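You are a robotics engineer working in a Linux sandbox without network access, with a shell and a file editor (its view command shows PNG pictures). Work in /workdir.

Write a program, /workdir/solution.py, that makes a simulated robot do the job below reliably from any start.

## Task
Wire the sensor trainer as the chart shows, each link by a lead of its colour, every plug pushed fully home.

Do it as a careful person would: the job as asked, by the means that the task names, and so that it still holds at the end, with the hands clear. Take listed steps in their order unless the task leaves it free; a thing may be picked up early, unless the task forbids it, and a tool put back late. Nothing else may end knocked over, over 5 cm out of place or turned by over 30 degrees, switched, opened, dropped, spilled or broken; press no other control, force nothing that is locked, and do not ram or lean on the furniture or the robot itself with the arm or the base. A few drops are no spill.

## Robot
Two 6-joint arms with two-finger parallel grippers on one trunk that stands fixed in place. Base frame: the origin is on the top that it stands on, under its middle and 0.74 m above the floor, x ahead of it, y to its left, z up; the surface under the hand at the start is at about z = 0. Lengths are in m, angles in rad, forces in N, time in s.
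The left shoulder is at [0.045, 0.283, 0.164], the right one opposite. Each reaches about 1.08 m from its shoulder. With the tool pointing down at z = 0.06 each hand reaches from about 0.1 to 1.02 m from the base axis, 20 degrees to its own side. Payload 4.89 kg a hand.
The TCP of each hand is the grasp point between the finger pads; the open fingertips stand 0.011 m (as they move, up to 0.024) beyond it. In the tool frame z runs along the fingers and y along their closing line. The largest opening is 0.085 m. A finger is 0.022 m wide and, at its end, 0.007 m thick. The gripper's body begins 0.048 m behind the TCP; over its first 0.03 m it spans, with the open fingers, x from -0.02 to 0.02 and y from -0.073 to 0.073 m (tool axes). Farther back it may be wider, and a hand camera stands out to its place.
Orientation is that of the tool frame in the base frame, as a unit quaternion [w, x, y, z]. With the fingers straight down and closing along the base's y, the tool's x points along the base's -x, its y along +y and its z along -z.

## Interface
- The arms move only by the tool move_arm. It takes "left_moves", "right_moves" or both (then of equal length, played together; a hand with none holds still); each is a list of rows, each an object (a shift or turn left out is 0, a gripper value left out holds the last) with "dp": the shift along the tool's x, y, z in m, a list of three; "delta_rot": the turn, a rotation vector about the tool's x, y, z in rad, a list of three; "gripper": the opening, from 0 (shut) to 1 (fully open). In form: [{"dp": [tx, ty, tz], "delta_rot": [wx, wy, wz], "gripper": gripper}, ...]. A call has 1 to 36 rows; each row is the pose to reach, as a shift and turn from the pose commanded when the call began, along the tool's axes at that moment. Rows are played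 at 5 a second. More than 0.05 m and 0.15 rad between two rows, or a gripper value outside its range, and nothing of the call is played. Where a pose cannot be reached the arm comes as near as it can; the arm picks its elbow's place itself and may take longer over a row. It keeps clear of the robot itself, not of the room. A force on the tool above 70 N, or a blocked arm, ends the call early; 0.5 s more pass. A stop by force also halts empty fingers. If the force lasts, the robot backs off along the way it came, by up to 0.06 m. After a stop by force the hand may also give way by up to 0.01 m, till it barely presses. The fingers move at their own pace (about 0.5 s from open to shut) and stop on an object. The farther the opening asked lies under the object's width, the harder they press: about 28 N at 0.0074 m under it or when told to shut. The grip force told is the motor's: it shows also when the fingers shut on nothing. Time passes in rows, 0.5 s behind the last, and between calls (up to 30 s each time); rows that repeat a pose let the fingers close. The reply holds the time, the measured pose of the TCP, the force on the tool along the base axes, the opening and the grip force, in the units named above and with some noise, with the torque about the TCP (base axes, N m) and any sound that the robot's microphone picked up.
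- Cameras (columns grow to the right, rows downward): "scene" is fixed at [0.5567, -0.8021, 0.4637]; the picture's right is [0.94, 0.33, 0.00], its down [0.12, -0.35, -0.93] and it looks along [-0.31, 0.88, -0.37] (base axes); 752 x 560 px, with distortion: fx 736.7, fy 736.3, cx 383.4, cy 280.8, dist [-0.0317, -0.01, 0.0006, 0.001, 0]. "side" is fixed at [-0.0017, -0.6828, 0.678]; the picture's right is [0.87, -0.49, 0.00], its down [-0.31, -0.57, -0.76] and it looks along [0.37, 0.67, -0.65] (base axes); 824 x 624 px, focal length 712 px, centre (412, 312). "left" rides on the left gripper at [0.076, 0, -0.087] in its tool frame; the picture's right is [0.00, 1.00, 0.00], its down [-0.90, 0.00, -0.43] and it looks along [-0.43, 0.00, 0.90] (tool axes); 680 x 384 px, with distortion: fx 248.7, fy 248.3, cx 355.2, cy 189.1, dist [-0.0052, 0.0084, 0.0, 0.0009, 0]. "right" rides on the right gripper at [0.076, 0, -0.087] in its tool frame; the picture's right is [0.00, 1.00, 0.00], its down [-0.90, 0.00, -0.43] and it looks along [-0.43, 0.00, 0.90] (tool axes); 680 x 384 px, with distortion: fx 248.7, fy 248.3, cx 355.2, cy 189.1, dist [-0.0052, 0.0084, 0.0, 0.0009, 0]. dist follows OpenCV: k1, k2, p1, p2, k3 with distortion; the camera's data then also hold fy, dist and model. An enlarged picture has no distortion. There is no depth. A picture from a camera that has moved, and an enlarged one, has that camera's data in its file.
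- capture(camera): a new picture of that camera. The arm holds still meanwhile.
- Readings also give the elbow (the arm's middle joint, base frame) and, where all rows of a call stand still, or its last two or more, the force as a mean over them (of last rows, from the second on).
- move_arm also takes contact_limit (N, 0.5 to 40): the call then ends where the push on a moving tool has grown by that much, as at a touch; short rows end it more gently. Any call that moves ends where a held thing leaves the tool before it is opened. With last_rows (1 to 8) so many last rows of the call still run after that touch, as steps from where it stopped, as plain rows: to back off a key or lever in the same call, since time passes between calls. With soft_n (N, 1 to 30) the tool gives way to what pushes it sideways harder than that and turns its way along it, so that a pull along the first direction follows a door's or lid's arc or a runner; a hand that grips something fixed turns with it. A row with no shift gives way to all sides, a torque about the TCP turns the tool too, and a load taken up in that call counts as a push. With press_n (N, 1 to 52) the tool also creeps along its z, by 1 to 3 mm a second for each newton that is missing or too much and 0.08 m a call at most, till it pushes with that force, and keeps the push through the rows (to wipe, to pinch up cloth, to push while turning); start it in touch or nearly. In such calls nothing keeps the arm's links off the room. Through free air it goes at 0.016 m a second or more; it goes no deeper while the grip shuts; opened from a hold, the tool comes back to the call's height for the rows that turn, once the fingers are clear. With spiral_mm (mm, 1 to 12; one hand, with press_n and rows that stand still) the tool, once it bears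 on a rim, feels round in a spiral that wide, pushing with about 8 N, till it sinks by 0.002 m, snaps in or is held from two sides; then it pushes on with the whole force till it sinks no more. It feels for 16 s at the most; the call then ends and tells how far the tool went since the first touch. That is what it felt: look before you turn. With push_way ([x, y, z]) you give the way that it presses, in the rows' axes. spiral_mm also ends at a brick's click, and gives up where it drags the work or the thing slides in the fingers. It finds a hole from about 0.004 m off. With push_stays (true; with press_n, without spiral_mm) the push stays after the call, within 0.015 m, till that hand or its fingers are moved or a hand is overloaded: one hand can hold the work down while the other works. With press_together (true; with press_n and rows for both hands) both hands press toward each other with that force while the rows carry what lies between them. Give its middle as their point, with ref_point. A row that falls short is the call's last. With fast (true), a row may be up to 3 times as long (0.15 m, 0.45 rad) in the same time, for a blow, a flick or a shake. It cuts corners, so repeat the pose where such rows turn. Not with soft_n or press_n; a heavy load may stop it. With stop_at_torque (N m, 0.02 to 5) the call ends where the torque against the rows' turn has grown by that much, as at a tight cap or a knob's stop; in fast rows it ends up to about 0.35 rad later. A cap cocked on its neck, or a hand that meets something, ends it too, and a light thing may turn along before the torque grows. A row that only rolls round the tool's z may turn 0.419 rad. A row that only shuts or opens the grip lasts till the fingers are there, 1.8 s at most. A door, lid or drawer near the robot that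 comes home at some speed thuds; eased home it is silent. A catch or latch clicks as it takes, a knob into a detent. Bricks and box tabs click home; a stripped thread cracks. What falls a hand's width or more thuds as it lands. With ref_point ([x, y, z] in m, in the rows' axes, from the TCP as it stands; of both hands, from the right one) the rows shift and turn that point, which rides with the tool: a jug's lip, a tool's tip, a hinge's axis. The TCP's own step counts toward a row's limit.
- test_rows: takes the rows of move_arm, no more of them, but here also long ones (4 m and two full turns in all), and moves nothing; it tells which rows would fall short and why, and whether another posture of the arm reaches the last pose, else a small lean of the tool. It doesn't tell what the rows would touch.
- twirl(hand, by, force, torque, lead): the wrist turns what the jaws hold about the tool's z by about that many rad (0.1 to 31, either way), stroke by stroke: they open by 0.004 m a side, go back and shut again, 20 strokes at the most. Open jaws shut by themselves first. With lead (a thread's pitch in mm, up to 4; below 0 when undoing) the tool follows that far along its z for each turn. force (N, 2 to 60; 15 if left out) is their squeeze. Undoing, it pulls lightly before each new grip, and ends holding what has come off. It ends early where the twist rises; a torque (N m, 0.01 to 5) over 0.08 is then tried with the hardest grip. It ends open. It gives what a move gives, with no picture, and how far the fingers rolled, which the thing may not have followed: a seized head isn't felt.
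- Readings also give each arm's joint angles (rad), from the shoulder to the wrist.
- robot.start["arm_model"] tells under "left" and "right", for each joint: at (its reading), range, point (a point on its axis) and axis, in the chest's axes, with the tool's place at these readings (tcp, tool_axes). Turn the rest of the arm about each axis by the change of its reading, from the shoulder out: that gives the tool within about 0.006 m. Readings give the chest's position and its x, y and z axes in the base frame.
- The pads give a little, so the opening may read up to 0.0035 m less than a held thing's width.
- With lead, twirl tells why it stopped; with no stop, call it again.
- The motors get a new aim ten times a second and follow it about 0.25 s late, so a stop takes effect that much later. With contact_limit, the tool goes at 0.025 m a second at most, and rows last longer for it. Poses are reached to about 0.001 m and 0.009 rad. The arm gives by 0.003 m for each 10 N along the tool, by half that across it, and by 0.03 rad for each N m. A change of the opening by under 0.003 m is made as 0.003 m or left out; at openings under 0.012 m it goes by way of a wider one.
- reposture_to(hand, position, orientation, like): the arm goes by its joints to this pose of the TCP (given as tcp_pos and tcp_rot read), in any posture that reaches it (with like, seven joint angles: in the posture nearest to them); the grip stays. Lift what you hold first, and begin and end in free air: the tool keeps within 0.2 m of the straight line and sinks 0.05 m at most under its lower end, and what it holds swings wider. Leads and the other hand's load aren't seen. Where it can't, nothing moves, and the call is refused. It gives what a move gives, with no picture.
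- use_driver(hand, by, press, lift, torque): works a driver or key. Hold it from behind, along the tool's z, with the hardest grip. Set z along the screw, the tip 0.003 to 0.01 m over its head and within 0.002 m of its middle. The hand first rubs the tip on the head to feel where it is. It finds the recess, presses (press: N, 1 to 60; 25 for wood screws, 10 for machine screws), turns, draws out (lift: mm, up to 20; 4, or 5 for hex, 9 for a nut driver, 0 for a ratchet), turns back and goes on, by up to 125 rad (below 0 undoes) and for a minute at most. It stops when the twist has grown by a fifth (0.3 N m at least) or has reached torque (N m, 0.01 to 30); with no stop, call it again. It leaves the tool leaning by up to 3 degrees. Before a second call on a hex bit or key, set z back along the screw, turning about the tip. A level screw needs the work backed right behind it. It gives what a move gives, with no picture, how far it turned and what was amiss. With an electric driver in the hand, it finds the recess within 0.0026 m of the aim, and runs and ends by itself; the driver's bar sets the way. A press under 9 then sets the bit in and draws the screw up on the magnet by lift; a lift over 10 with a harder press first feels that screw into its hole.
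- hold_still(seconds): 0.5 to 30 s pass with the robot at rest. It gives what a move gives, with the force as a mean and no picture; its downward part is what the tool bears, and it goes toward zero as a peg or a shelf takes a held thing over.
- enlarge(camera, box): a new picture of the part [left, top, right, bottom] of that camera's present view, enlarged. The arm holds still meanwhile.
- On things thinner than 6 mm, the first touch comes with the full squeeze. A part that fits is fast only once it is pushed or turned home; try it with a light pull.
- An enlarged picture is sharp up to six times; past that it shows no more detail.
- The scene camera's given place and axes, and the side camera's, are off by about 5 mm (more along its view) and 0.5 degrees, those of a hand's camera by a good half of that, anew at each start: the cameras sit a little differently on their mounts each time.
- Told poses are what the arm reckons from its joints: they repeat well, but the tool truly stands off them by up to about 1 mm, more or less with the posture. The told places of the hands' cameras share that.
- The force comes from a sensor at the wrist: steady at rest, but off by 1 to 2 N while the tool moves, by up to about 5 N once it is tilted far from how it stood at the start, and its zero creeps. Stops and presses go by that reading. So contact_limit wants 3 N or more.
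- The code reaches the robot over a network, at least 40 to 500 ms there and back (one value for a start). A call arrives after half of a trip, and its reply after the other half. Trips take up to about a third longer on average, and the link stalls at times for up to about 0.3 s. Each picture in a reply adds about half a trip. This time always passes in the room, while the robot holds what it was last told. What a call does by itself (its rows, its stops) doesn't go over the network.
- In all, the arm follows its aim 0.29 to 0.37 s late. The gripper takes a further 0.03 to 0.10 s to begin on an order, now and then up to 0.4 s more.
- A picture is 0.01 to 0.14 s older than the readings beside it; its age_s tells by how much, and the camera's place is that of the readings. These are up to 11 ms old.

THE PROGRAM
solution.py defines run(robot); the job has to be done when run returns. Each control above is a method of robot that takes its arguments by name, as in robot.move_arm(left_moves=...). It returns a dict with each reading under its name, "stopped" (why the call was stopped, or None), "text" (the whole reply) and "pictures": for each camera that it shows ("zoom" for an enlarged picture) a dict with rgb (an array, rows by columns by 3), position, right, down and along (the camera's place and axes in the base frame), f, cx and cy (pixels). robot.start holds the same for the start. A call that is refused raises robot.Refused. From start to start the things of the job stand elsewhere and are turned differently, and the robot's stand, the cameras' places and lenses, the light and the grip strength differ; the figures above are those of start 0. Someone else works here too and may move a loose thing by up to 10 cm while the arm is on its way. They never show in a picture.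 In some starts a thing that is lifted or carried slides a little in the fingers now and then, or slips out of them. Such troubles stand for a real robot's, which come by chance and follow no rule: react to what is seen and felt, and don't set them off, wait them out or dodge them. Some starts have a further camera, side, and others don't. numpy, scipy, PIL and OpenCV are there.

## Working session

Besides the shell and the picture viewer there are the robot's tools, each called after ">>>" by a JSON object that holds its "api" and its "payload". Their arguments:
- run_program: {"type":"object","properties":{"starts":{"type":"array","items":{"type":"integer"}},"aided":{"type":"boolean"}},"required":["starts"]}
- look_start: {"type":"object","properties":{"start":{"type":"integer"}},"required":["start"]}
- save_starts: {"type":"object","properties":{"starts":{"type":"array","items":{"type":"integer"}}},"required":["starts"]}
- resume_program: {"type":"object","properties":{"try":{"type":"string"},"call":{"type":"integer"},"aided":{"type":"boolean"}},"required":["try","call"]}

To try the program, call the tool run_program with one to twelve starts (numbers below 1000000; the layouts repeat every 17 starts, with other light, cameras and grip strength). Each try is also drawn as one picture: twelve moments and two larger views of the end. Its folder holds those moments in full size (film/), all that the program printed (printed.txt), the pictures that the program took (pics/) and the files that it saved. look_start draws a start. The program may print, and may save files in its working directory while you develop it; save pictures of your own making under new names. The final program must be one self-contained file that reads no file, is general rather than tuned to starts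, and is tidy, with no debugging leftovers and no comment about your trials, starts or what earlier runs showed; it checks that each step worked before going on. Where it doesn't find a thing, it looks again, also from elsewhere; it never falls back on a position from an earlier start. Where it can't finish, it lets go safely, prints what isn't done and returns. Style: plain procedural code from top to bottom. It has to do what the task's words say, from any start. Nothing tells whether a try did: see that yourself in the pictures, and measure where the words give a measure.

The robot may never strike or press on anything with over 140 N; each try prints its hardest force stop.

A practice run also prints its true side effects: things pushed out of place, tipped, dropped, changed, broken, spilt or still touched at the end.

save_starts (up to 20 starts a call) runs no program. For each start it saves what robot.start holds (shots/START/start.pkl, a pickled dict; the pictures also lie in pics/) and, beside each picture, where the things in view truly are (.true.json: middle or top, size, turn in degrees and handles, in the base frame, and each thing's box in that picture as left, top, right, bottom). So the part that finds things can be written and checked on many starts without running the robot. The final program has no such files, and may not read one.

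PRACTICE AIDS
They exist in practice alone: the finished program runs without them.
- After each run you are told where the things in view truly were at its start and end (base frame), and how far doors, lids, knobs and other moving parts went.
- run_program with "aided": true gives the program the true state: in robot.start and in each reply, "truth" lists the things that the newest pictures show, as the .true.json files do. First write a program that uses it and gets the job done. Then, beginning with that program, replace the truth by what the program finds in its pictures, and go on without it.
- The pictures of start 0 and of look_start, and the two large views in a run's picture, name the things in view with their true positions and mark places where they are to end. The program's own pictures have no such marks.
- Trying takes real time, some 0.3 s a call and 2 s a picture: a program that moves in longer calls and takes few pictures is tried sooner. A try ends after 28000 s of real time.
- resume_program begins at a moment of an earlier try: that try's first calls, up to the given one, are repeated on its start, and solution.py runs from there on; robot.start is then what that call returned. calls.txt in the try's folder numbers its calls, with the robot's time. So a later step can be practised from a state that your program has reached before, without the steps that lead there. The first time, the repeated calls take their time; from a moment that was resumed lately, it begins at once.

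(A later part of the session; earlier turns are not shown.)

```bash
cd /workdir && cat src/p5_survey.py src/p6_grip.py; cat dev/t6.py
```

```text
def look_at(job, hand, target, zoom):
    view = add_colours(look_closely(job, hand, target, zoom), job["grey"][hand])
    return dict(view, open=open_part(job, hand, view))


def look_from(job, hand, eye, target, zoom):
    move(job, hand, [viewing_pose(job, hand, eye, target)], FULL_OPEN, rest=1)
    return look_at(job, hand, target, zoom)


def trainer_gap(board, points):
    """How far points are from the trainer and its chart; below zero inside them."""
    local = to_board(board, points)
    gaps = [np.maximum(low - local, local - high).max(-1) for low, high in TRAINER_BOXES]
    return np.min(gaps + [(local - CHART_FOOT) @ np.cross(CHART_UP, Y)], 0)


def floor_under(board, point):
    """The height of the table or of the trainer's top under a point."""
    low, high = TRAINER_BOXES[0, :, :2]
    local = to_board(board, point)[:2]
    return board[2] + DECK * (point[2] > DECK and (local > low).all() and (local < high).all())


def settle(board, plug):
    """The plug, raised where the pictures put it a little into the table."""
    ends = along_plug(plug, np.array([NOSE_END, BODY_END]))
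    lowest = board[2] + BODY_RADIUS * length(plug["axis"][:2])
    ends[:, 2] = np.maximum(ends[:, 2], lowest)
    axis = unit(ends[0] - ends[1])
    return dict(plug, middle=ends[1] + (BODY_END - BODY_MIDDLE) * axis, axis=axis)


def is_plug(plug):
    return (plug["likeness"] > (-0.15, -0.2, 0.25)).all() and plug["likeness"].sum() > 0.6


def merit(plug):
    return plug["likeness"] @ (0.3, 1.0, 1.0)


def seated_plugs(job, views, board, colour):
    """The plugs of a colour that were put into sockets and are still there."""
    plugs = []
    for socket in (name for name in job["seated"] if job["seated"][name] == colour):
        place = socket_place(board, socket)
        middle = place + (BODY_MIDDLE - NOSE_END) * Z
        evidence = [plug_evidence(view, colour, middle, 0.0013) for view in views]
        plug = dict(make_plug(evidence, colour, middle, -Z, 0.001), socket=socket)
        if (plug["likeness"][2] > (0.2 if socket in job["not_home"] else -0.6)
                and not ring_shows(views, place)):
            plugs.append(plug)
    return plugs


def find_plugs(views, board, colour, seated):
    """The seated plugs of a colour, followed by the loose ones, the likeliest first."""
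    spots = [spot for spot in body_candidates(views, colour)
             if trainer_gap(board, spot) > 0.003 and abs(spot[1]) < 0.6
             and all(length(spot - plug["middle"]) > 0.011 for plug in seated)]
    plugs = list(seated)
    for plug in sorted((fit_plug(views, colour, spot) for spot in spots), key=merit, reverse=True):
        if (is_plug(plug) and trainer_gap(board, along_plug(plug, NOSE_END + 0.003)) > 0
                and all(length(plug["middle"] - other["middle"]) > 0.012 for other in plugs)):
            plugs.append(settle(board, plug))
    return plugs


def best_pairs(costs, ends):
    """The cheapest pairing of the ends, as cost and pairs; costs[i, i] leaves i single."""
    if not ends:
        return 0.0, []
    ways = []
    for mate in ends:
        cost, pairs = best_pairs(costs, [end for end in ends[1:] if end != mate])
        ways.append((cost + costs[ends[0], mate], pairs + [(ends[0], mate)] * (mate != ends[0])))
    return min(ways)


def pair_up(job, views, colour, plugs):
    """Joins plugs into leads by following their cables."""
    maps = cable_maps(views, colour)
    traces = [trace_cable(views, maps, plug, plugs) for plug in plugs]
    costs = np.diag([LONE_END_COST * (1.2 if plug["socket"] else min(2.2 * merit(plug) - 1.1, 1.2))
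                     for plug in plugs])
    known = {frozenset(link[:2]): -100.0 if link in job["made"] else KNOWN_LEAD_COST
             for link in job["links"]}
    leads = {}
    for first, second in itertools.combinations(range(len(plugs)), 2):
        ends = plugs[first], plugs[second]
        (cost, cable), (back_cost, back) = traces[first][second], traces[second][first]
        leads[first, second] = {"colour": colour, "ends": ends, "cost": min(cost, back_cost),
                                "cable": cable if cost <= back_cost else back[::-1],
                                "sockets": frozenset(end["socket"] for end in ends) - {None}}
        costs[first, second] = min(cost, back_cost,
                                   known.get(leads[first, second]["sockets"], LOST_CABLE_COST))
    return [leads[pair] for pair in best_pairs(costs, list(range(len(plugs))))[1]]


def make_out(job, views, board):
    """The plugs and the leads that the views show."""
    scene = {"plugs": [], "leads": []}
    for colour in HUES:
        wanted = 2 * sum(link[2] == colour for link in job["links"])
        plugs = find_plugs(views, board, colour, seated_plugs(job, views, board, colour))
        plugs[wanted:] = [plug for plug in plugs[wanted:wanted + 2] if merit(plug) > 0.9]
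        scene["plugs"] += plugs
        scene["leads"] += pair_up(job, views, colour, plugs)
    return scene


def survey(job, hand, side, variant):
    """Looks over one half of the table; gives its plugs and its leads."""
    board = job["board"][hand]
    swerve = 0.035 * np.array([np.sin(2.4 * variant), np.sin(1.3 * variant), 0.0])
    table = np.array([board[0] / 2 + 0.055, board[1] / 2 + 0.16 * side, 0.0]) + swerve * Y
    deck = np.array([board[0] - 0.02, board[1] + 0.12 * side, 0.06]) + swerve * Y
    sights = ((table, (0.02, -0.24 * side, 0.44)), (table, (-0.10, 0.0, 0.46)),
              (table, (0.14, 0.05 * side, 0.46)), (deck, (-0.12, 0.21 * side, 0.44)),
              (deck, (0.06, 0.0, 0.48)), (deck, (-0.18, -0.19 * side, 0.42)))
    views = [look_from(job, hand, target + swerve + eye, target, 1.5) for target, eye in sights]
    return make_out(job, views, board)


def inspect(job, hand, plug):
    """The plug's pose anew, from two enlarged views."""
    board = job["board"][hand]
    span = 0.25 if plug["middle"][0] > 0.26 else 0.1
    over = np.clip(plug["middle"] - 0.04 * X, (0.3, -span, 0.42), (board[0], span, 0.42))
    views = [look_from(job, hand, over + aside * SIDE[hand] * Y, plug["middle"], 4.5)
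             for aside in (-0.19, 0.19)]
    evidence = [plug_evidence(view, plug["colour"], along_plug(plug, PLUG_END / 2), 0.0007)
                for view in views]
    pose = climb(evidence, plug["middle"], plug["axis"], 0.0012, 0.002)
    found = make_plug(evidence, plug["colour"], *pose, 0.0007)
    if not is_plug(found):
        raise Trouble(f"the {plug['colour']} plug is no longer where it was seen")
    return settle(board, found)


# ---------------------------------------------------------------- choosing a grip

def obstacles(plugs, leads, spared):
    """The plugs but the spared one, and the cables, as rows of (x, y, z, radius, weight)."""
    rows = [np.zeros((0, 5))]
    for plug in plugs:
        if plug is not spared:
            centres = along_plug(plug, np.array([0.004, 0.015, 0.025, 0.034, 0.043]))
            radii = [NOSE_RADIUS, BODY_RADIUS, BODY_RADIUS, BODY_RADIUS, BOOT_RADIUS]
            rows.append(np.c_[centres, radii, np.full(5, 20.0 if plug["socket"] else 3.0)])
    for lead in leads:
        if lead["cost"] < LONE_END_COST:
            cable = lead["cable"]
            if any(end is spared for end in lead["ends"]):
                cable = cable[5:] if lead["ends"][0] is spared else cable[:-5]
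            rows.append(np.c_[cable, np.tile([CABLE_RADIUS, 0.5], (len(cable), 1))])
    return np.concatenate(rows)


def part_gaps(parts, points):
    """How far points in the tool frame are from the nearest of the hand's parts."""
    x, y, z = (points[..., None, k] for k in range(3))
    front, rear = parts[:, 0].T, parts[:, 1].T
    share = np.clip((z - front[0]) / (rear[0] - front[0]), 0, 1)
    x0, x1, y0, y1 = (front[k] + share * (rear[k] - front[k]) for k in range(1, 5))
    gaps = np.maximum([x0 - x, y0 - y, z - front[0]], [x - x1, y - y1, rear[0] - z])
    return np.sqrt((np.maximum(gaps, 0) ** 2).sum(0).min(-1))


def hand_model(opening):
    """The space between the hand's pads and its parts, and points on its surface."""
    parts = hand_parts(opening)
    corners = part_corners(parts)
    rims = np.concatenate([corners, (corners + np.roll(corners, 1, 2)) / 2], 2)
    skin = np.linspace(rims[:, 0], rims[:, 1], 5, axis=1)
    jaws = parts[:1].copy()
    jaws[..., 3:] = -opening / 2, opening / 2
    return np.concatenate([jaws, parts]), skin.reshape(len(parts), -1, 3)


def crowding(board, things, model, position, axes, shifts):
    """A cost for all that the hand comes near at this pose and at shifts of it.

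    Cables give way, so they count in full only at the fingertips.
    """
    parts, skin = model
    things = things[length(things[:, :3] - position + 0.07 * axes[:, 2]) < 0.17]
    local = (things[:, :3] - position - shifts[:, None]) @ axes
    gaps = np.array([part_gaps(parts, local).min(0), part_gaps(parts[:5], local[:2]).min(0)])
    anywhere, at_tips = things[:, 4] * np.clip((0.003 + things[:, 3] - gaps) / 0.005, 0, None) ** 2
    cable = things[:, 3] == CABLE_RADIUS
    cost = anywhere[~cable].sum() + at_tips[cable].sum() + 3 * np.tanh(anywhere[cable].sum() / 10)
    skin = skin @ axes.T + position
    gaps = trainer_gap(board, skin).min(1)
    cost += (max(0.002 - gaps[:2].min(), 0.005 - gaps[2:].min(), 0) / 0.0015) ** 2
    cost += (max(0.004 + board[2] - skin[2:, :, 2].min(), 0) / 0.001) ** 2
    return cost + (max(axes[2, 2] + 0.53, 0) / 0.03) ** 2


def grip_at(board, plug, slant, roll, opening, aside):
    """The tool's pose for a grip, or None; slant is its angle to the plug's cable end."""
    axis = plug["axis"]
    outward = Z - 0.3 * abs(axis[2]) ** 4 * X
    outward = turn(axis * roll) @ unit(outward - (outward @ axis) * axis)
    along = np.cos(slant) * axis - np.sin(slant) * outward
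    camera_side = np.sin(slant) * axis + np.cos(slant) * outward
    axes = np.column_stack([camera_side, np.cross(along, camera_side), along])
    corner = along_plug(plug, min(NOSE_END + PAD_CLEARANCE + PAD_WIDTH * np.sin(slant), BODY_END))
    corner -= (GRIP_DEPTH + PAD_WIDTH * min(np.cos(slant), 0)) * outward
    position = corner - axes @ PAD_CORNER + aside * axes[:, 1]
    lowest = (part_corners(hand_parts(opening)[:2]) @ axes[2]).min() + position[2]
    shallower = max(floor_under(board, plug["middle"]) + 5e-4 - lowest, 0) / max(outward[2], 0.05)
    if shallower > 0.0035:
        return None
    return {"position": position + shallower * outward, "axes": axes,
            "outward": unit(outward + max(0.6 - outward[2], 0) * Z),
            "choice": (slant, roll, opening, aside),
            "cost": (8.0 if slant > MAX_SLANT else ((slant - 0.8) / 0.3) ** 2) + 0.6 * abs(roll)
            + (shallower / 0.0025) ** 2 + abs(aside) / 0.004 + abs(opening - 0.027) / 0.008}


def plan_grips(board, scene, plug, tried):
    """The grips on a plug, the best first; those like the ones tried in vain come late."""
    things = obstacles(scene["plugs"], scene["leads"], plug)
    rolls = [0.0, 0.17, -0.17, 0.35, -0.35, 0.6, -0.6, 1.0, -1.0, 1.5, -1.5]
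    grips = []
    for opening, aside in ((0.027, 0.0), (0.021, 0.0), (0.023, 0.002), (0.023, -0.002)):
        model = hand_model(opening)
        for slant, roll in itertools.product((0.6, 0.8, 0.9, 1.0, 1.3, 1.57, 1.9), rolls):
            grip = grip_at(board, plug, slant, roll, opening, aside)
            if grip is not None:
                shifts = np.outer([0.0, 0.008, 0.02, 0.04, 0.07], grip["outward"])
                grip["cost"] += crowding(board, things, model, grip["position"], grip["axes"],
                                         shifts)
                for old in tried:
                    if length(old["position"] - grip["position"]) < 0.015:
                        grip["cost"] += 6 * np.exp(-8 * ((old["axes"] - grip["axes"]) ** 2).sum())
                grips.append(grip)
    return sorted(grips, key=lambda grip: grip["cost"])


def approach(grip, distance):
    return grip["position"] + distance * grip["outward"], grip["axes"]


def way_down(grip):
    """The poses that lead from high above to just before a grip."""
    near, axes = approach(grip, 0.07)
    return [(off_shoulder(near, 0.27), axes), (off_shoulder(near), axes), (near, axes),
            approach(grip, 0.028)]


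def sight_plug(job, hand, plug):
    """The plug's pose as it shows just before the fingers."""
    view = look_at(job, hand, plug["middle"], 2.5)
    evidence = [plug_evidence(view, plug["colour"], along_plug(plug, PLUG_END / 2), 0.0007)]
    pose = climb(evidence, plug["middle"], plug["axis"], 0.0012, 0.002,
                 unit(plug["middle"] - view["eye"]))
    found = make_plug(evidence, plug["colour"], *pose, 0.0007)
    if (not is_plug(found) or length(found["middle"] - plug["middle"]) > 0.012
            or found["axis"] @ plug["axis"] < 0.95):
        raise Trouble(f"the {plug['colour']} plug has moved")
    return settle(job["board"][hand], found)


def pick(job, hand, scene, plug):
    """Grips the plug and lifts it; gives its pose in the tool frame."""
    board = job["board"][hand]
    if not plug["socket"]:
        plug.update(inspect(job, hand, plug))
    grips = [grip for grip in plan_grips(board, scene, plug, job["tried"]) if grip["cost"] < 40]
    grip = next((grip for grip in grips[:20] + grips[20::4]
                 if reachable(job, hand, way_down(grip) + [approach(grip, 0.0)])), None)
    if grip is None:
        raise OutOfReach(f"the {hand} hand cannot reach the {plug['colour']} plug")
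    job["tried"].append(grip)
    opening, aside = grip["choice"][2:]
    if not move(job, hand, way_down(grip), opening, 0.03, rest=2):
        raise Trouble("the way to the plug is blocked")
    found = plug if plug["socket"] else sight_plug(job, hand, plug)
    grip = grip_at(board, found, *grip["choice"]) or grip
    if not move(job, hand, [approach(grip, 0.02), approach(grip, 0.0)], step=0.003,
                contact_limit=12):
        if length(tool_pose(job, hand)[0] - grip["position"]) > 0.006:
            raise Trouble("the fingers do not get down beside the plug")
        move(job, hand, [approach(grip, 0.001)], step=0.002)
    position, axes = tool_pose(job, hand)
    move(job, hand, [(position - aside * axes[:, 1], axes)], 0.0, rest=4)
    check_hold(job, hand)
    position, axes = tool_pose(job, hand)
    lifted = position + 0.06 * Z
    carry(job, hand, [(lifted, axes), (off_shoulder(lifted), axes)], 0.015)
    job["tried"].pop()
    return dict(found, middle=(found["middle"] - position) @ axes * [1, 0, 1],
                axis=unit(found["axis"] @ axes * [1, 0, 1]))


def holds(job, hand):
    return abs(job["reading"][hand + "_gripper_width"] - 2 * BODY_RADIUS) < 0.0025


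def check_hold(job, hand):
    if not holds(job, hand):
        raise Trouble("the plug is not between the fingers")


def carry(job, hand, poses, step, rest=0):
    arrived = move(job, hand, poses, step=step, rest=rest)
    check_hold(job, hand)
    if not arrived:
        raise Trouble("the way is blocked")


import sys; sys.path.insert(0,'dev')
from lib import *
def held_poses(held, changes):
    """Changes are rows of (aside, toward the tip, toward the camera, tilt)."""
    slant = slant_of(held) + changes[:, 3:]
    axis = np.sin(slant) * X + np.cos(slant) * Z
    collar = along_plug(held, 0.029) + changes[:, :3] @ [Y, held["axis"], np.cross(Y, held["axis"])]
    return collar + 0.029 * axis, axis

def outline(eye, tips, axes):
    outward = np.cross(Y, axes)[:, None]
    def points(from_tip, aside, out):
        from_tip, aside, out = (np.ravel(v)[:, None] for v in np.broadcast_arrays(from_tip, aside, out))
        return tips[:, None] - from_tip * axes[:, None] + aside * Y + out * outward
    angles = np.linspace(-1.25, 1.25, 21)
    arc = CR * np.sin(angles), CR * np.cos(angles)
    end = points(E0, np.linspace(-0.0018, 0.0018, 10), 0.0)
    end += ER * np.sign(((tips - eye) * axes).sum(1))[:, None, None] * outward
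    flank = np.linspace(0.0025, 0.008, 10)
    return [points(flank, -NR, 0.0), points(flank, NR, 0.0), end, points(NOSE_END, *arc), points(CE, *arc),
            points(np.linspace(0.0105, 0.0135, 5), [[-CR], [CR]], 0.0)]
NR,CR,PRIOR,E0,ER,CE=0.004,0.0075,0.0,0.0,0.003,0.020
if len(sys.argv)>1: exec(sys.argv[1])
def fit(view, held, pose):
    position, axes = pose
    view = dict(view, eye=(view["eye"] - position) @ axes, axes=axes.T @ view["axes"])
    image = view["rgb"].astype(np.float32)
    level = cv2.GaussianBlur(image.mean(2), (0, 0), 4)[..., None] + 10
    across, down = (ndimage.gaussian_filter(image, (1.2, 1.2, 0), order) / level for order in ((0, 1, 0), (1, 0, 0)))
    edges = [np.maximum(-across.mean(2), 0), np.maximum(across.mean(2), 0), np.maximum(-down.mean(2), 0),
             np.abs(down).mean(2), np.ptp(down, axis=2), np.abs(across).mean(2)]
    edges = [e / (cv2.dilate(e, np.ones((7, 7))) + 0.05) for e in edges]
    dice = np.random.default_rng(0)
    changes = dice.normal(size=(20000, 4)) * (0.001, 0.004, 0.002, 0.3) * dice.uniform(0.3, 1.3, (20000, 1))
    for blur in (4.0, 3.0, 2.5, 2.0, 1.5, 1.2, 1.0):
        tips, ways = held_poses(held, changes)
        score = sum(sample(cv2.GaussianBlur(edge, (0, 0), blur), project(view, part)).sum(1)
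                    for edge, part in zip(edges, outline(view["eye"], tips, ways)))
        score -= PRIOR/blur*np.abs(changes[:, 2]) / 0.002
        best = changes[score.argmax()]
        changes = np.repeat(changes[score.argsort()[-60:]], 50, 0)
        changes += dice.normal(size=changes.shape) * blur * (5e-5, 1e-4, 3e-4, 0.012)
    k = score.argmax()
    im = (255*(view['rgb'][..., ::-1]/255.)**.7).astype(np.uint8).copy()
    for part in outline(view["eye"], tips[k:k+1], ways[k:k+1]):
        for q in project(view, part[0]): cv2.circle(im, tuple(int(x) for x in q.round()), 1, (0, 255, 0), -1)
    return best, score.max(), dict(held, middle=tips[k] - BODY_MIDDLE * ways[k], axis=ways[k]), im[80:,220:460].copy()
rows=[];ims=[]
for f in sorted(glob.glob('runs/012*/held*.pkl')):
    d=pickle.load(open(f,'rb')); t=time.time(); b,s,h,im=fit(d['view'],d['held'],d['pose']); t=time.time()-t
    p=in_base(h,*d['pose']); c=along_plug(p,0.0225)
    tr=[t for t in d['truth'] or [] if 'plug' in t['name'] and 'centre' in t and length(c-t['centre'])<.015]
    e=(c-tr[0]['centre'])*1000 if tr else np.zeros(3)*np.nan; tt=tr[0].get('tilt',0) if tr else np.nan
    e0=(along_plug(in_base(d['held'],*d['pose']),0.0225)-tr[0]['centre'])*1000 if tr else e
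    tilt=np.degrees(np.arccos(-p['axis'][2])); rows.append(np.r_[b[:3]*1000,np.degrees(b[3]),s,e,tilt-tt,e0])
    if abs(b[2])>.002 or abs(b[3])>.07 or abs(tilt-tt)>3:
        print(f[9:],np.round(rows[-1],1).tolist(),tt); cv2.putText(im,f[14:-4],(3,15),0,.5,(0,255,255)); ims.append(im)
rows=np.array(rows); print(len(rows),t); print(np.round(np.nanpercentile(rows,[2,16,50,84,98],axis=0),1))
montage(ims[:18],'tmp/d.png',6,1)
```

```bash
cd /workdir && cat dev/debug.py dev/lib.py build.sh; cat src/p4_leads.py
```

```text
# ======== development wrappers
import pickle as _pk, time as _tm, builtins as _bi
_L = open('log.txt', 'w'); _D = {'n': 0, 'calls': 0, 't': 0, 'truth': None}
def _log(*a):
    _bi.print(f"[{_D['calls']} {_D['t']:.0f}s]", *a, file=_L); _L.flush()
def print(*a):
    _log('PRINT', *a)
def _mm(v): return np.round(np.asarray(v) * 1000, 1).tolist()
def _desc(p):
    c = along_plug(p, 0.0225); t = ''
    tr = [t for t in (_D['truth'] or []) if 'plug' in t['name'] and 'centre' in t and length(c - t['centre']) < 0.015]
    if tr:
        tr = min(tr, key=lambda t: length(c - t['centre'])); t = f" TRUE err {_mm(c - tr['centre'])} hd {tr.get('yaw', -90) + 90:.0f} tilt {tr.get('tilt')}"
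    return f"{p['colour']} {p['socket'] or ''} {np.round(c*1000).astype(int).tolist()} hd {np.degrees(np.arctan2(-p['axis'][1], -p['axis'][0])):.0f} tilt {np.degrees(np.arccos(-p['axis'][2])):.0f} lk {np.round(p['likeness'], 2).tolist()}" + t
def _wrap(name):
    def deco(g):
        f = globals()[name]
        globals()[name] = lambda *a, **k: g(f, *a, **k)
    return deco
def _draw(scene, name):
    ims = []
    for v in scene['views']:
        im = v['rgb'][..., ::-1].copy(); im[::4, ::4][v['open'][::4, ::4] < 0.5] = (0, 0, 255)
        for k, l in enumerate(scene['leads']):
            for q in project(v, l['cable'])[::2]: cv2.circle(im, tuple(int(x) for x in q.round()), 1, [(0, 255, 0), (255, 0, 255), (255, 255, 0)][k % 3], -1)
        for k, p in enumerate(scene['plugs']):
            q = project(v, along_plug(p, np.array([0, 0.045]))).round().astype(int)
            cv2.line(im, tuple(q[0].tolist()), tuple(q[1].tolist()), (255, 255, 255), 1); cv2.putText(im, str(k), tuple((q[0] + [4, -2]).tolist()), 0, 0.4, (255, 255, 255))
        ims.append(im)
    cv2.imwrite(name, np.vstack([np.hstack(ims[:2]), np.hstack(ims[2:4]), np.hstack(ims[4:6])]))
@_wrap('survey')
def _(f, job, hand, *a, **k):
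    sc = f(job, hand, *a, **k); _D['n'] += 1
    _log('SURVEY', _D['n'], hand)
    for i, p in enumerate(sc['plugs']): _log('   plug', i, _desc(p))
    ix = lambda p: [i for i, q in enumerate(sc['plugs']) if q is p][0]
    _log('  leads', [(ix(l['ends'][0]), ix(l['ends'][1]), round(float(l['cost']), 1), len(l['cable']) * 5 - 5) for l in sc['leads']])
    _draw(sc, f"sv{_D['n']:02d}.jpg")
    keys = ('rgb', 'eye', 'axes', 'f', 'centre', 'dist')
    _pk.dump({'hand': hand, 'job': {k: v for k, v in job.items() if k not in ('robot', 'reading')}, 'truth': _D['truth'],
              'plugs': sc['plugs'], 'leads': sc['leads'], 'views': [dict({k: v[k] for k in keys}, open=np.packbits(v['open'] > 0.5, 1)) for v in sc['views']]}, open(f"sv{_D['n']:02d}.pkl", 'wb'))
    return sc
@_wrap('inspect')
def _(f, job, hand, plug):
    _log('TARGET', _desc(plug)); r = f(job, hand, plug); _log('  inspect', _desc(r)); return r
@_wrap('plan_grips')
def _(f, board, scene, plug, *a, **k):
    t = _tm.process_time(); r = f(board, scene, plug, *a, **k)
    _log('   grips', _mm(plug['middle']), [(np.round(g['choice'], 3).tolist(), round(float(g['cost']), 1)) for g in r[:1]], f'{_tm.process_time()-t:.1f}s'); return r
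@_wrap('make_plug')
def _(f, ev, *a):
    r = f(ev, *a)
    if len(ev) < 3: _log('  look', len(ev), _desc(r))
    return r
@_wrap('reachable')
def _(f, *a):
    r = f(*a)
    if not r: _log('   unreachable', _D['test'][:200].replace('\n', ' | '))
    return r
@_wrap('pick')
def _(f, job, hand, *a, **k):
    r = f(job, hand, *a, **k); _log('  picked tip', _mm(along_plug(r, 0.0)), 'w', job['reading'][hand + '_gripper_width'], job['reading'][hand + '_gripper_force']); return r
@_wrap('choose_heading')
def _(f, *a):
    r = f(*a); _log('  heading', round(r, 2)); return r
@_wrap('measure_held')
def _(f, job, hand, held):
    r = f(job, hand, held); c, e, l, rr = r['raw']
    _pk.dump({'view': r['view'], 'held': {k: held[k] for k in ('middle', 'axis', 'colour')}, 'pose': tool_pose(job, hand), 'truth': _D['truth'], 'board': job['board'][hand], 'hand': hand}, open(f"held{_D['calls']:04d}.pkl", 'wb'))
    _log(f"  held contrast {c:.2f} end {e*1000:.2f} mid {(l+rr)*500:.2f} width {(rr-l)*1000:.3f}", _desc(in_base(r, *tool_pose(job, hand)))); return r
@_wrap('nudge')
def _(f, job, hand, shift, *a, **k):
    p = tool_pose(job, hand)[0]; F = np.array(job['reading'][hand + '_wrist_force']); r = f(job, hand, shift, *a, **k)
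    if shift[2] < 0: _log('   nudge', _mm(shift[2]), 'went', _mm(tool_pose(job, hand)[0] - p), 'dF', np.round(job['reading'][hand + '_wrist_force'] - F, 1).tolist(), 'T', job['reading'][hand + '_torque'])
    return r
@_wrap('push_home')
def _(f, job, hand, held, place, *a):
    r = f(job, hand, held, place, *a); _log('  HOME' if r else '  NOT HOME', 'depth', _mm(tip_depth(job, hand, held, place)), 'xy', _mm((along_plug(in_base(held, *tool_pose(job, hand)), 0.005) - place)[:2]), 'F', job['reading'][hand + '_wrist_force']); return r
def HEIGHT(job):
    h = (0.08, 0.22)[(len(job['seated']) // 2 + int(job['board']['left'][1] * 1e5)) % 2]; _log('  STYLE', h); return h
@_wrap('lay_down')
def _(f, *a):
    _log('  LAY DOWN'); return f(*a)
@_wrap('read_chart')
def _(f, *a):
    r = f(*a); _log('CHART', r); return r
@_wrap('run')
def _(f, robot):
    def hook(name):
        g = getattr(robot, name)
        def h(**k):
            r = g(**k); _D['calls'] += 1; _D['t'] = r.get('time_s', _D['t'])
            if name in ('capture', 'enlarge'): _D['truth'] = r.get('truth')
            if name == 'test_rows': _D['test'] = r['text']
            if name == 'move_arm':
                x = [l for l in r['text'].split('\n') if not l.startswith(('left_', 'right_', 'chest', 'time_s', 'stops so far')) and 'joints allow' not in l]
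                if x: _log('   >>', ' | '.join(x).split('; the commanded')[0][:200], _mm(r[[h for h in SIDE if h + '_moves' in k][0] + '_tcp_pos']))
            return r
        setattr(robot, name, h)
    for n in ('move_arm', 'capture', 'enlarge', 'test_rows'): hook(n)
    t = _tm.time()
    try: f(robot)
    except Exception:
        import traceback; _log(traceback.format_exc()); raise
    _log('real', round(_tm.time() - t))
import glob, pickle, sys, time, os
sys.path.insert(0,'/workdir')
from mont import montage
for _f in sorted(glob.glob('/workdir/src/p*.py')):
    exec(compile(open(_f).read(), _f, 'exec'))
def surveys():
    for f in sorted(glob.glob('/workdir/runs/00[89]_start*/survey.pkl'), key=lambda f:int(f.split('start')[1].split('/')[0])):
        yield int(f.split('start')[1].split('/')[0]), pickle.load(open(f,'rb'))
def load_sv(f):
    d=pickle.load(open(f,'rb'))
    for v in d['views']:
        v['open']=np.unpackbits(v['open'],1)[:,:680].astype(np.float32); add_colours(v,d['job']['grey'][d['hand']])
    return d
#!/bin/bash
cd /workdir; cat $(ls src/p*.py | LC_ALL=C sort) > solution.py
[ "$1" = final ] || cat dev/debug.py >> solution.py
python3 -m py_compile solution.py; rm -rf __pycache__; wc -l solution.py
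# ---------------------------------------------------------------- seeing the leads

def add_colours(view, grey):
    """Adds a brightness map and a map for each lead colour, balanced on the table's grey."""
    image = cv2.GaussianBlur(view["rgb"].astype(np.float32), (0, 0), 0.6) / np.float32(grey)
    hue, _, value = cv2.split(cv2.cvtColor(image, cv2.COLOR_RGB2HSV))
    strength = np.clip(((value - image.min(2)) / (value + 0.12) - 0.1) / 0.5, 0, 1)
    for colour, (middle, width) in HUES.items():
        off = np.abs((hue - middle + 180) % 360 - 180)
        view[colour] = strength * np.clip(2 - off / width, 0, 1)
    view["value"] = value
    return view


def open_part(job, hand, view):
    """The part of a view that neither the fingers nor the arm's shoulder hide."""
    position, axes = tool_pose(job, hand)
    parts = hand_parts(job["reading"][hand + "_gripper_width"])[:9]
    solids = list(part_corners(parts).reshape(9, -1, 3) @ axes.T + position)
    arm = job["robot"].start["arm_model"][hand]
    pivot, joint = np.array(arm["point"][:2]) + job["reading"]["chest position"]
    swing = turn(np.array(arm["axis"][0])
                 * (job["reading"][hand + "_joint angles"][0] - arm["at"][0]))
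    ball = SHOULDER_RADIUS * unit(list(itertools.product((-1, 0, 1), repeat=3)))
    shoulder = np.r_[pivot + ball, pivot + 1.2 * swing @ (joint - pivot) + ball]
    if ((shoulder - view["eye"]) @ view["axes"][:, 2]).min() > 0.01:
        solids.append(shoulder)
    mask = np.ones(view["rgb"].shape[:2], np.float32)
    for solid in solids:
        cv2.fillConvexPoly(mask, cv2.convexHull(project(view, solid).round().astype(np.int32)), 0)
    return cv2.erode(mask, np.ones((5, 5)))


def pixel_rays(view, pixels):
    plain = dict(view, eye=np.zeros(3), axes=np.eye(3))
    rays = np.concatenate([(pixels - view["centre"]) / view["f"], pixels[..., :1] * 0 + 1], -1)
    for _ in range(3):
        rays[..., :2] += (pixels - project(plain, rays)) / view["f"]
    return unit(rays @ view["axes"].T)


def body_candidates(views, colour):
    """Points that show as a thick spot of the colour from all sides."""
    blurred = [cv2.GaussianBlur(view[colour], (0, 0), 0.009 * view["f"][0]) for view in views]
    found = []
    for view in views:
        depth = cv2.distanceTransform((view[colour] > 0.5).astype(np.uint8), cv2.DIST_L2, 5)
        smooth = cv2.GaussianBlur(depth, (0, 0), 1.0)
        rows, columns = np.nonzero((smooth >= cv2.dilate(smooth, np.ones((5, 5)))) & (depth > 2))
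        rays = pixel_rays(view, np.column_stack([columns, rows]).astype(float))
        reach = (np.arange(0.006, 0.17, 0.002) - view["eye"][2]) / np.minimum(rays[:, 2:], -0.1)
        points = view["eye"] + rays[:, None] * reach[..., None]
        radius = (depth[rows, columns] * (rays @ view["axes"][:, 2]))[:, None] * reach / view["f"][0]
        seen = np.array([sample(other["open"], project(other, points)) for other in views])
        spot = np.array([sample(b, project(other, points)) for other, b in zip(views, blurred)])
        score = (seen * spot).sum(0) / (seen.sum(0) + 0.5)
        score *= (radius > 0.0045) & (radius < 0.0125) & (seen.sum(0) > 1.5)
        found += [(s.max(), p[s.argmax()]) for s, p in zip(score, points) if s.max() > 0.55]
    kept = []
    for _, point in sorted(found, key=lambda item: -item[0]):
        if all(length(point - other) > 0.009 for other in kept):
            kept.append(point)
    return kept


def plug_cover(eye, rays, middle, axis, soft):
    """How far a plug's nose, collar and coloured part show along each ray.

    middle is the middle of its body; axis points to its tip, and may be a stack of trials.
    """
    offset = eye - middle
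    cosine = axis @ rays.T
    sine = np.sqrt(np.maximum(1 - cosine ** 2, 1e-6))
    aside = np.abs(np.cross(offset, axis) @ rays.T) / sine
    ahead = ((axis @ offset)[..., None] - cosine * (rays @ offset)) / sine

    def piece(start, end, radius):
        bulge = np.sqrt(np.maximum(radius ** 2 - aside ** 2, 0)) * np.abs(cosine)
        within = (end - start) / 2 * sine + bulge
        within -= np.abs(ahead - (BODY_MIDDLE - (start + end) / 2) * sine)
        return np.clip(0.5 + (radius - aside) / soft, 0, 1) * np.clip(0.5 + within / soft, 0, 1)

    nose, collar = piece(0.0, NOSE_END, NOSE_RADIUS), piece(NOSE_END, COLLAR_END, BODY_RADIUS)
    body = np.minimum(piece(COLLAR_END, BODY_END, BODY_RADIUS)
                      + piece(BODY_END, PLUG_END, BOOT_RADIUS), 1)
    facing = cosine < 0
    return (np.where(facing, nose, nose * (1 - collar) * (1 - body)),
            np.where(facing, collar * (1 - nose), collar * (1 - body)),
            np.where(facing, body * (1 - collar), body))


def plug_evidence(view, colour, centre, pitch):
    """Rays round a point, with what speaks for a nose, a collar and a body along each."""
    first, second = normals(unit(centre - view["eye"]))
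    span = np.arange(-0.033, 0.033, pitch)
    points = centre + span[:, None, None] * first + span[None, :, None] * second
    pixels = project(view, points)
    seen, tint = sample(view["open"], pixels), sample(view[colour], pixels)
    value = sample(view["value"], pixels, 1.0)
    size = int(0.016 / pitch) | 1
    around = cv2.morphologyEx(np.minimum(value, 1.2), cv2.MORPH_CLOSE,
                              cv2.getStructuringElement(cv2.MORPH_ELLIPSE, (size, size)))
    dark = np.clip((0.62 - (value + 0.05) / (around + 0.05)) / 0.25, -1, 1)
    dark *= np.clip(around / 0.5, 0, 1)
    weights = np.array([dark - tint, 0.2 - 1.2 * tint, 2 * tint - 1]) * seen * pitch ** 2
    inside = np.hypot(span[:, None], span) < 0.033
    return (view["eye"], unit(points[inside] - view["eye"]), weights[:, inside],
            seen[inside] * pitch ** 2)


def plug_score(evidence, middle, axis, soft):
    return sum(sum(part @ weight for part, weight
                   in zip(plug_cover(eye, rays, middle, axis, soft), weights))
               for eye, rays, weights, _ in evidence)


def climb(evidence, middle, axis, soft, step, sight=None):
    """Improves a plug's pose by ever smaller steps; with a line of sight, only across that."""
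    best = plug_score(evidence, middle, axis, soft)
    while step > soft / 12:
        ways = normals(axis) if sight is None else [unit(np.cross(axis, sight))]
        trials = [(way, 0 * way) for way in (axis, *ways)]
        trials += [(-0.3 * way, way / 0.02) for way in ways]
        start = best
        for (shift, swing), size in itertools.product(trials, (step, -step)):
            trial = middle + shift * size, unit(axis + swing * size)
            score = plug_score(evidence, *trial, soft)
            if score > best:
                best, (middle, axis) = score, trial
        if best <= start + 1e-8:
            step /= 2
    return middle, axis


def make_plug(evidence, colour, middle, axis, soft):
    """A plug with its likeness: the mean evidence for its nose, collar and body."""
    total, area = np.zeros(3), np.full(3, 2e-5)
    for eye, rays, weights, seen in evidence:
        cover = np.array(plug_cover(eye, rays, middle, axis, soft))
        total += (cover * weights).sum(1)
        area += cover @ seen
    return {"colour": colour, "middle": middle, "axis": axis, "socket": None,
            "likeness": total / area}


def along_plug(plug, from_tip):
    return plug["middle"] + np.multiply.outer(BODY_MIDDLE - from_tip, plug["axis"])


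def fit_plug(views, colour, middle):
    evidence = [plug_evidence(view, colour, middle, 0.002) for view in views]
    index = np.arange(240) + 0.5
    height, angle = 1 - index / 120, index * np.pi * (3 - np.sqrt(5))
    ring = np.sqrt(1 - height ** 2)
    axes = np.column_stack([ring * np.cos(angle), ring * np.sin(angle), height])
    axis = axes[plug_score(evidence, middle, axes, 0.003).argmax()]
    evidence = [plug_evidence(view, colour, middle + 0.006 * axis, 0.0013) for view in views]
    return make_plug(evidence, colour, *climb(evidence, middle, axis, 0.0025, 0.002), 0.001)


def cable_maps(views, colour):
    """For each view, how unlike the middle of a cable of that colour each pixel is."""
    maps = []
    for view in views:
        off = cv2.distanceTransform((view[colour] < 0.3).astype(np.uint8), cv2.DIST_L2, 5)
        smooth = cv2.GaussianBlur(view[colour], (0, 0), 0.7)
        crest = smooth / (cv2.dilate(smooth, np.ones((5, 5))) + 0.05)
        maps.append(0.6 * np.minimum(off * 100 / view["f"][0], 1) + 0.4 * (1 - crest))
    return maps


def cable_cost(views, maps, points):
    pixels = [project(view, points) for view in views]
    seen = np.array([sample(view["open"], p) for view, p in zip(views, pixels)])
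    cost = seen * np.array([sample(image, p) for image, p in zip(maps, pixels)])
    return (cost.sum(0) - 0.4 * cost.max(0) + 0.15) / (np.maximum(seen.sum(0) - 0.4, 0) + 0.3)


def trace_cable(views, maps, plug, others):
    """Follows the cable from a plug; gives the best way to each other plug, with its cost."""
    angles = np.r_[0, np.arange(6) * np.pi / 3, np.arange(8) * np.pi / 4]
    bends = np.r_[0, [0.2] * 6, [0.46] * 8]
    places, ways, costs = along_plug(plug, PLUG_END)[None], -plug["axis"][None], np.zeros(1)
    paths = places[:, None]
    best = [(np.inf, None)] * len(others)
    for count in range(1, int(1.12 * CABLE_LENGTH / TRACE_STEP)):
        first, second = normals(ways)
        aside = np.cos(angles)[:, None] * first[:, None] + np.sin(angles)[:, None] * second[:, None]
        ways = (np.cos(bends)[:, None] * ways[:, None] + np.sin(bends)[:, None] * aside)
        parents = np.repeat(np.arange(len(places)), len(bends))
        ends = places[parents] + TRACE_STEP * ways.reshape(-1, 3)
        ends[:, 2] = np.maximum(ends[:, 2], CABLE_RADIUS)
        ways = unit(ends - places[parents])
        places = places[parents] + TRACE_STEP * ways
        costs = (costs[:, None] + 1.2 * bends ** 2).ravel() + cable_cost(views, maps, places)
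        order = costs.argsort()
        cells = np.c_[places[order] / 0.003, ways[order] * 2].round() @ 512.0 ** np.r_[2, 3, 4, 0, 0.5, 1]
        keep = order[np.sort(np.unique(cells, return_index=True)[1])[:700]]
        places, ways, costs = places[keep], ways[keep], costs[keep]
        paths = np.concatenate([paths[parents[keep]], places[:, None]], 1)
        stretch = count * TRACE_STEP / CABLE_LENGTH
        for index, other in enumerate(others if stretch > 0.5 else []):
            total = (costs / stretch + length(places - along_plug(other, PLUG_END)) / 0.003
                     + 3 * (1 - ways @ other["axis"]) + 60 * max(abs(stretch - 1) - 0.02, 0))
            if total.min() < best[index][0]:
                best[index] = (total.min(), paths[total.argmin()])
    return best
```

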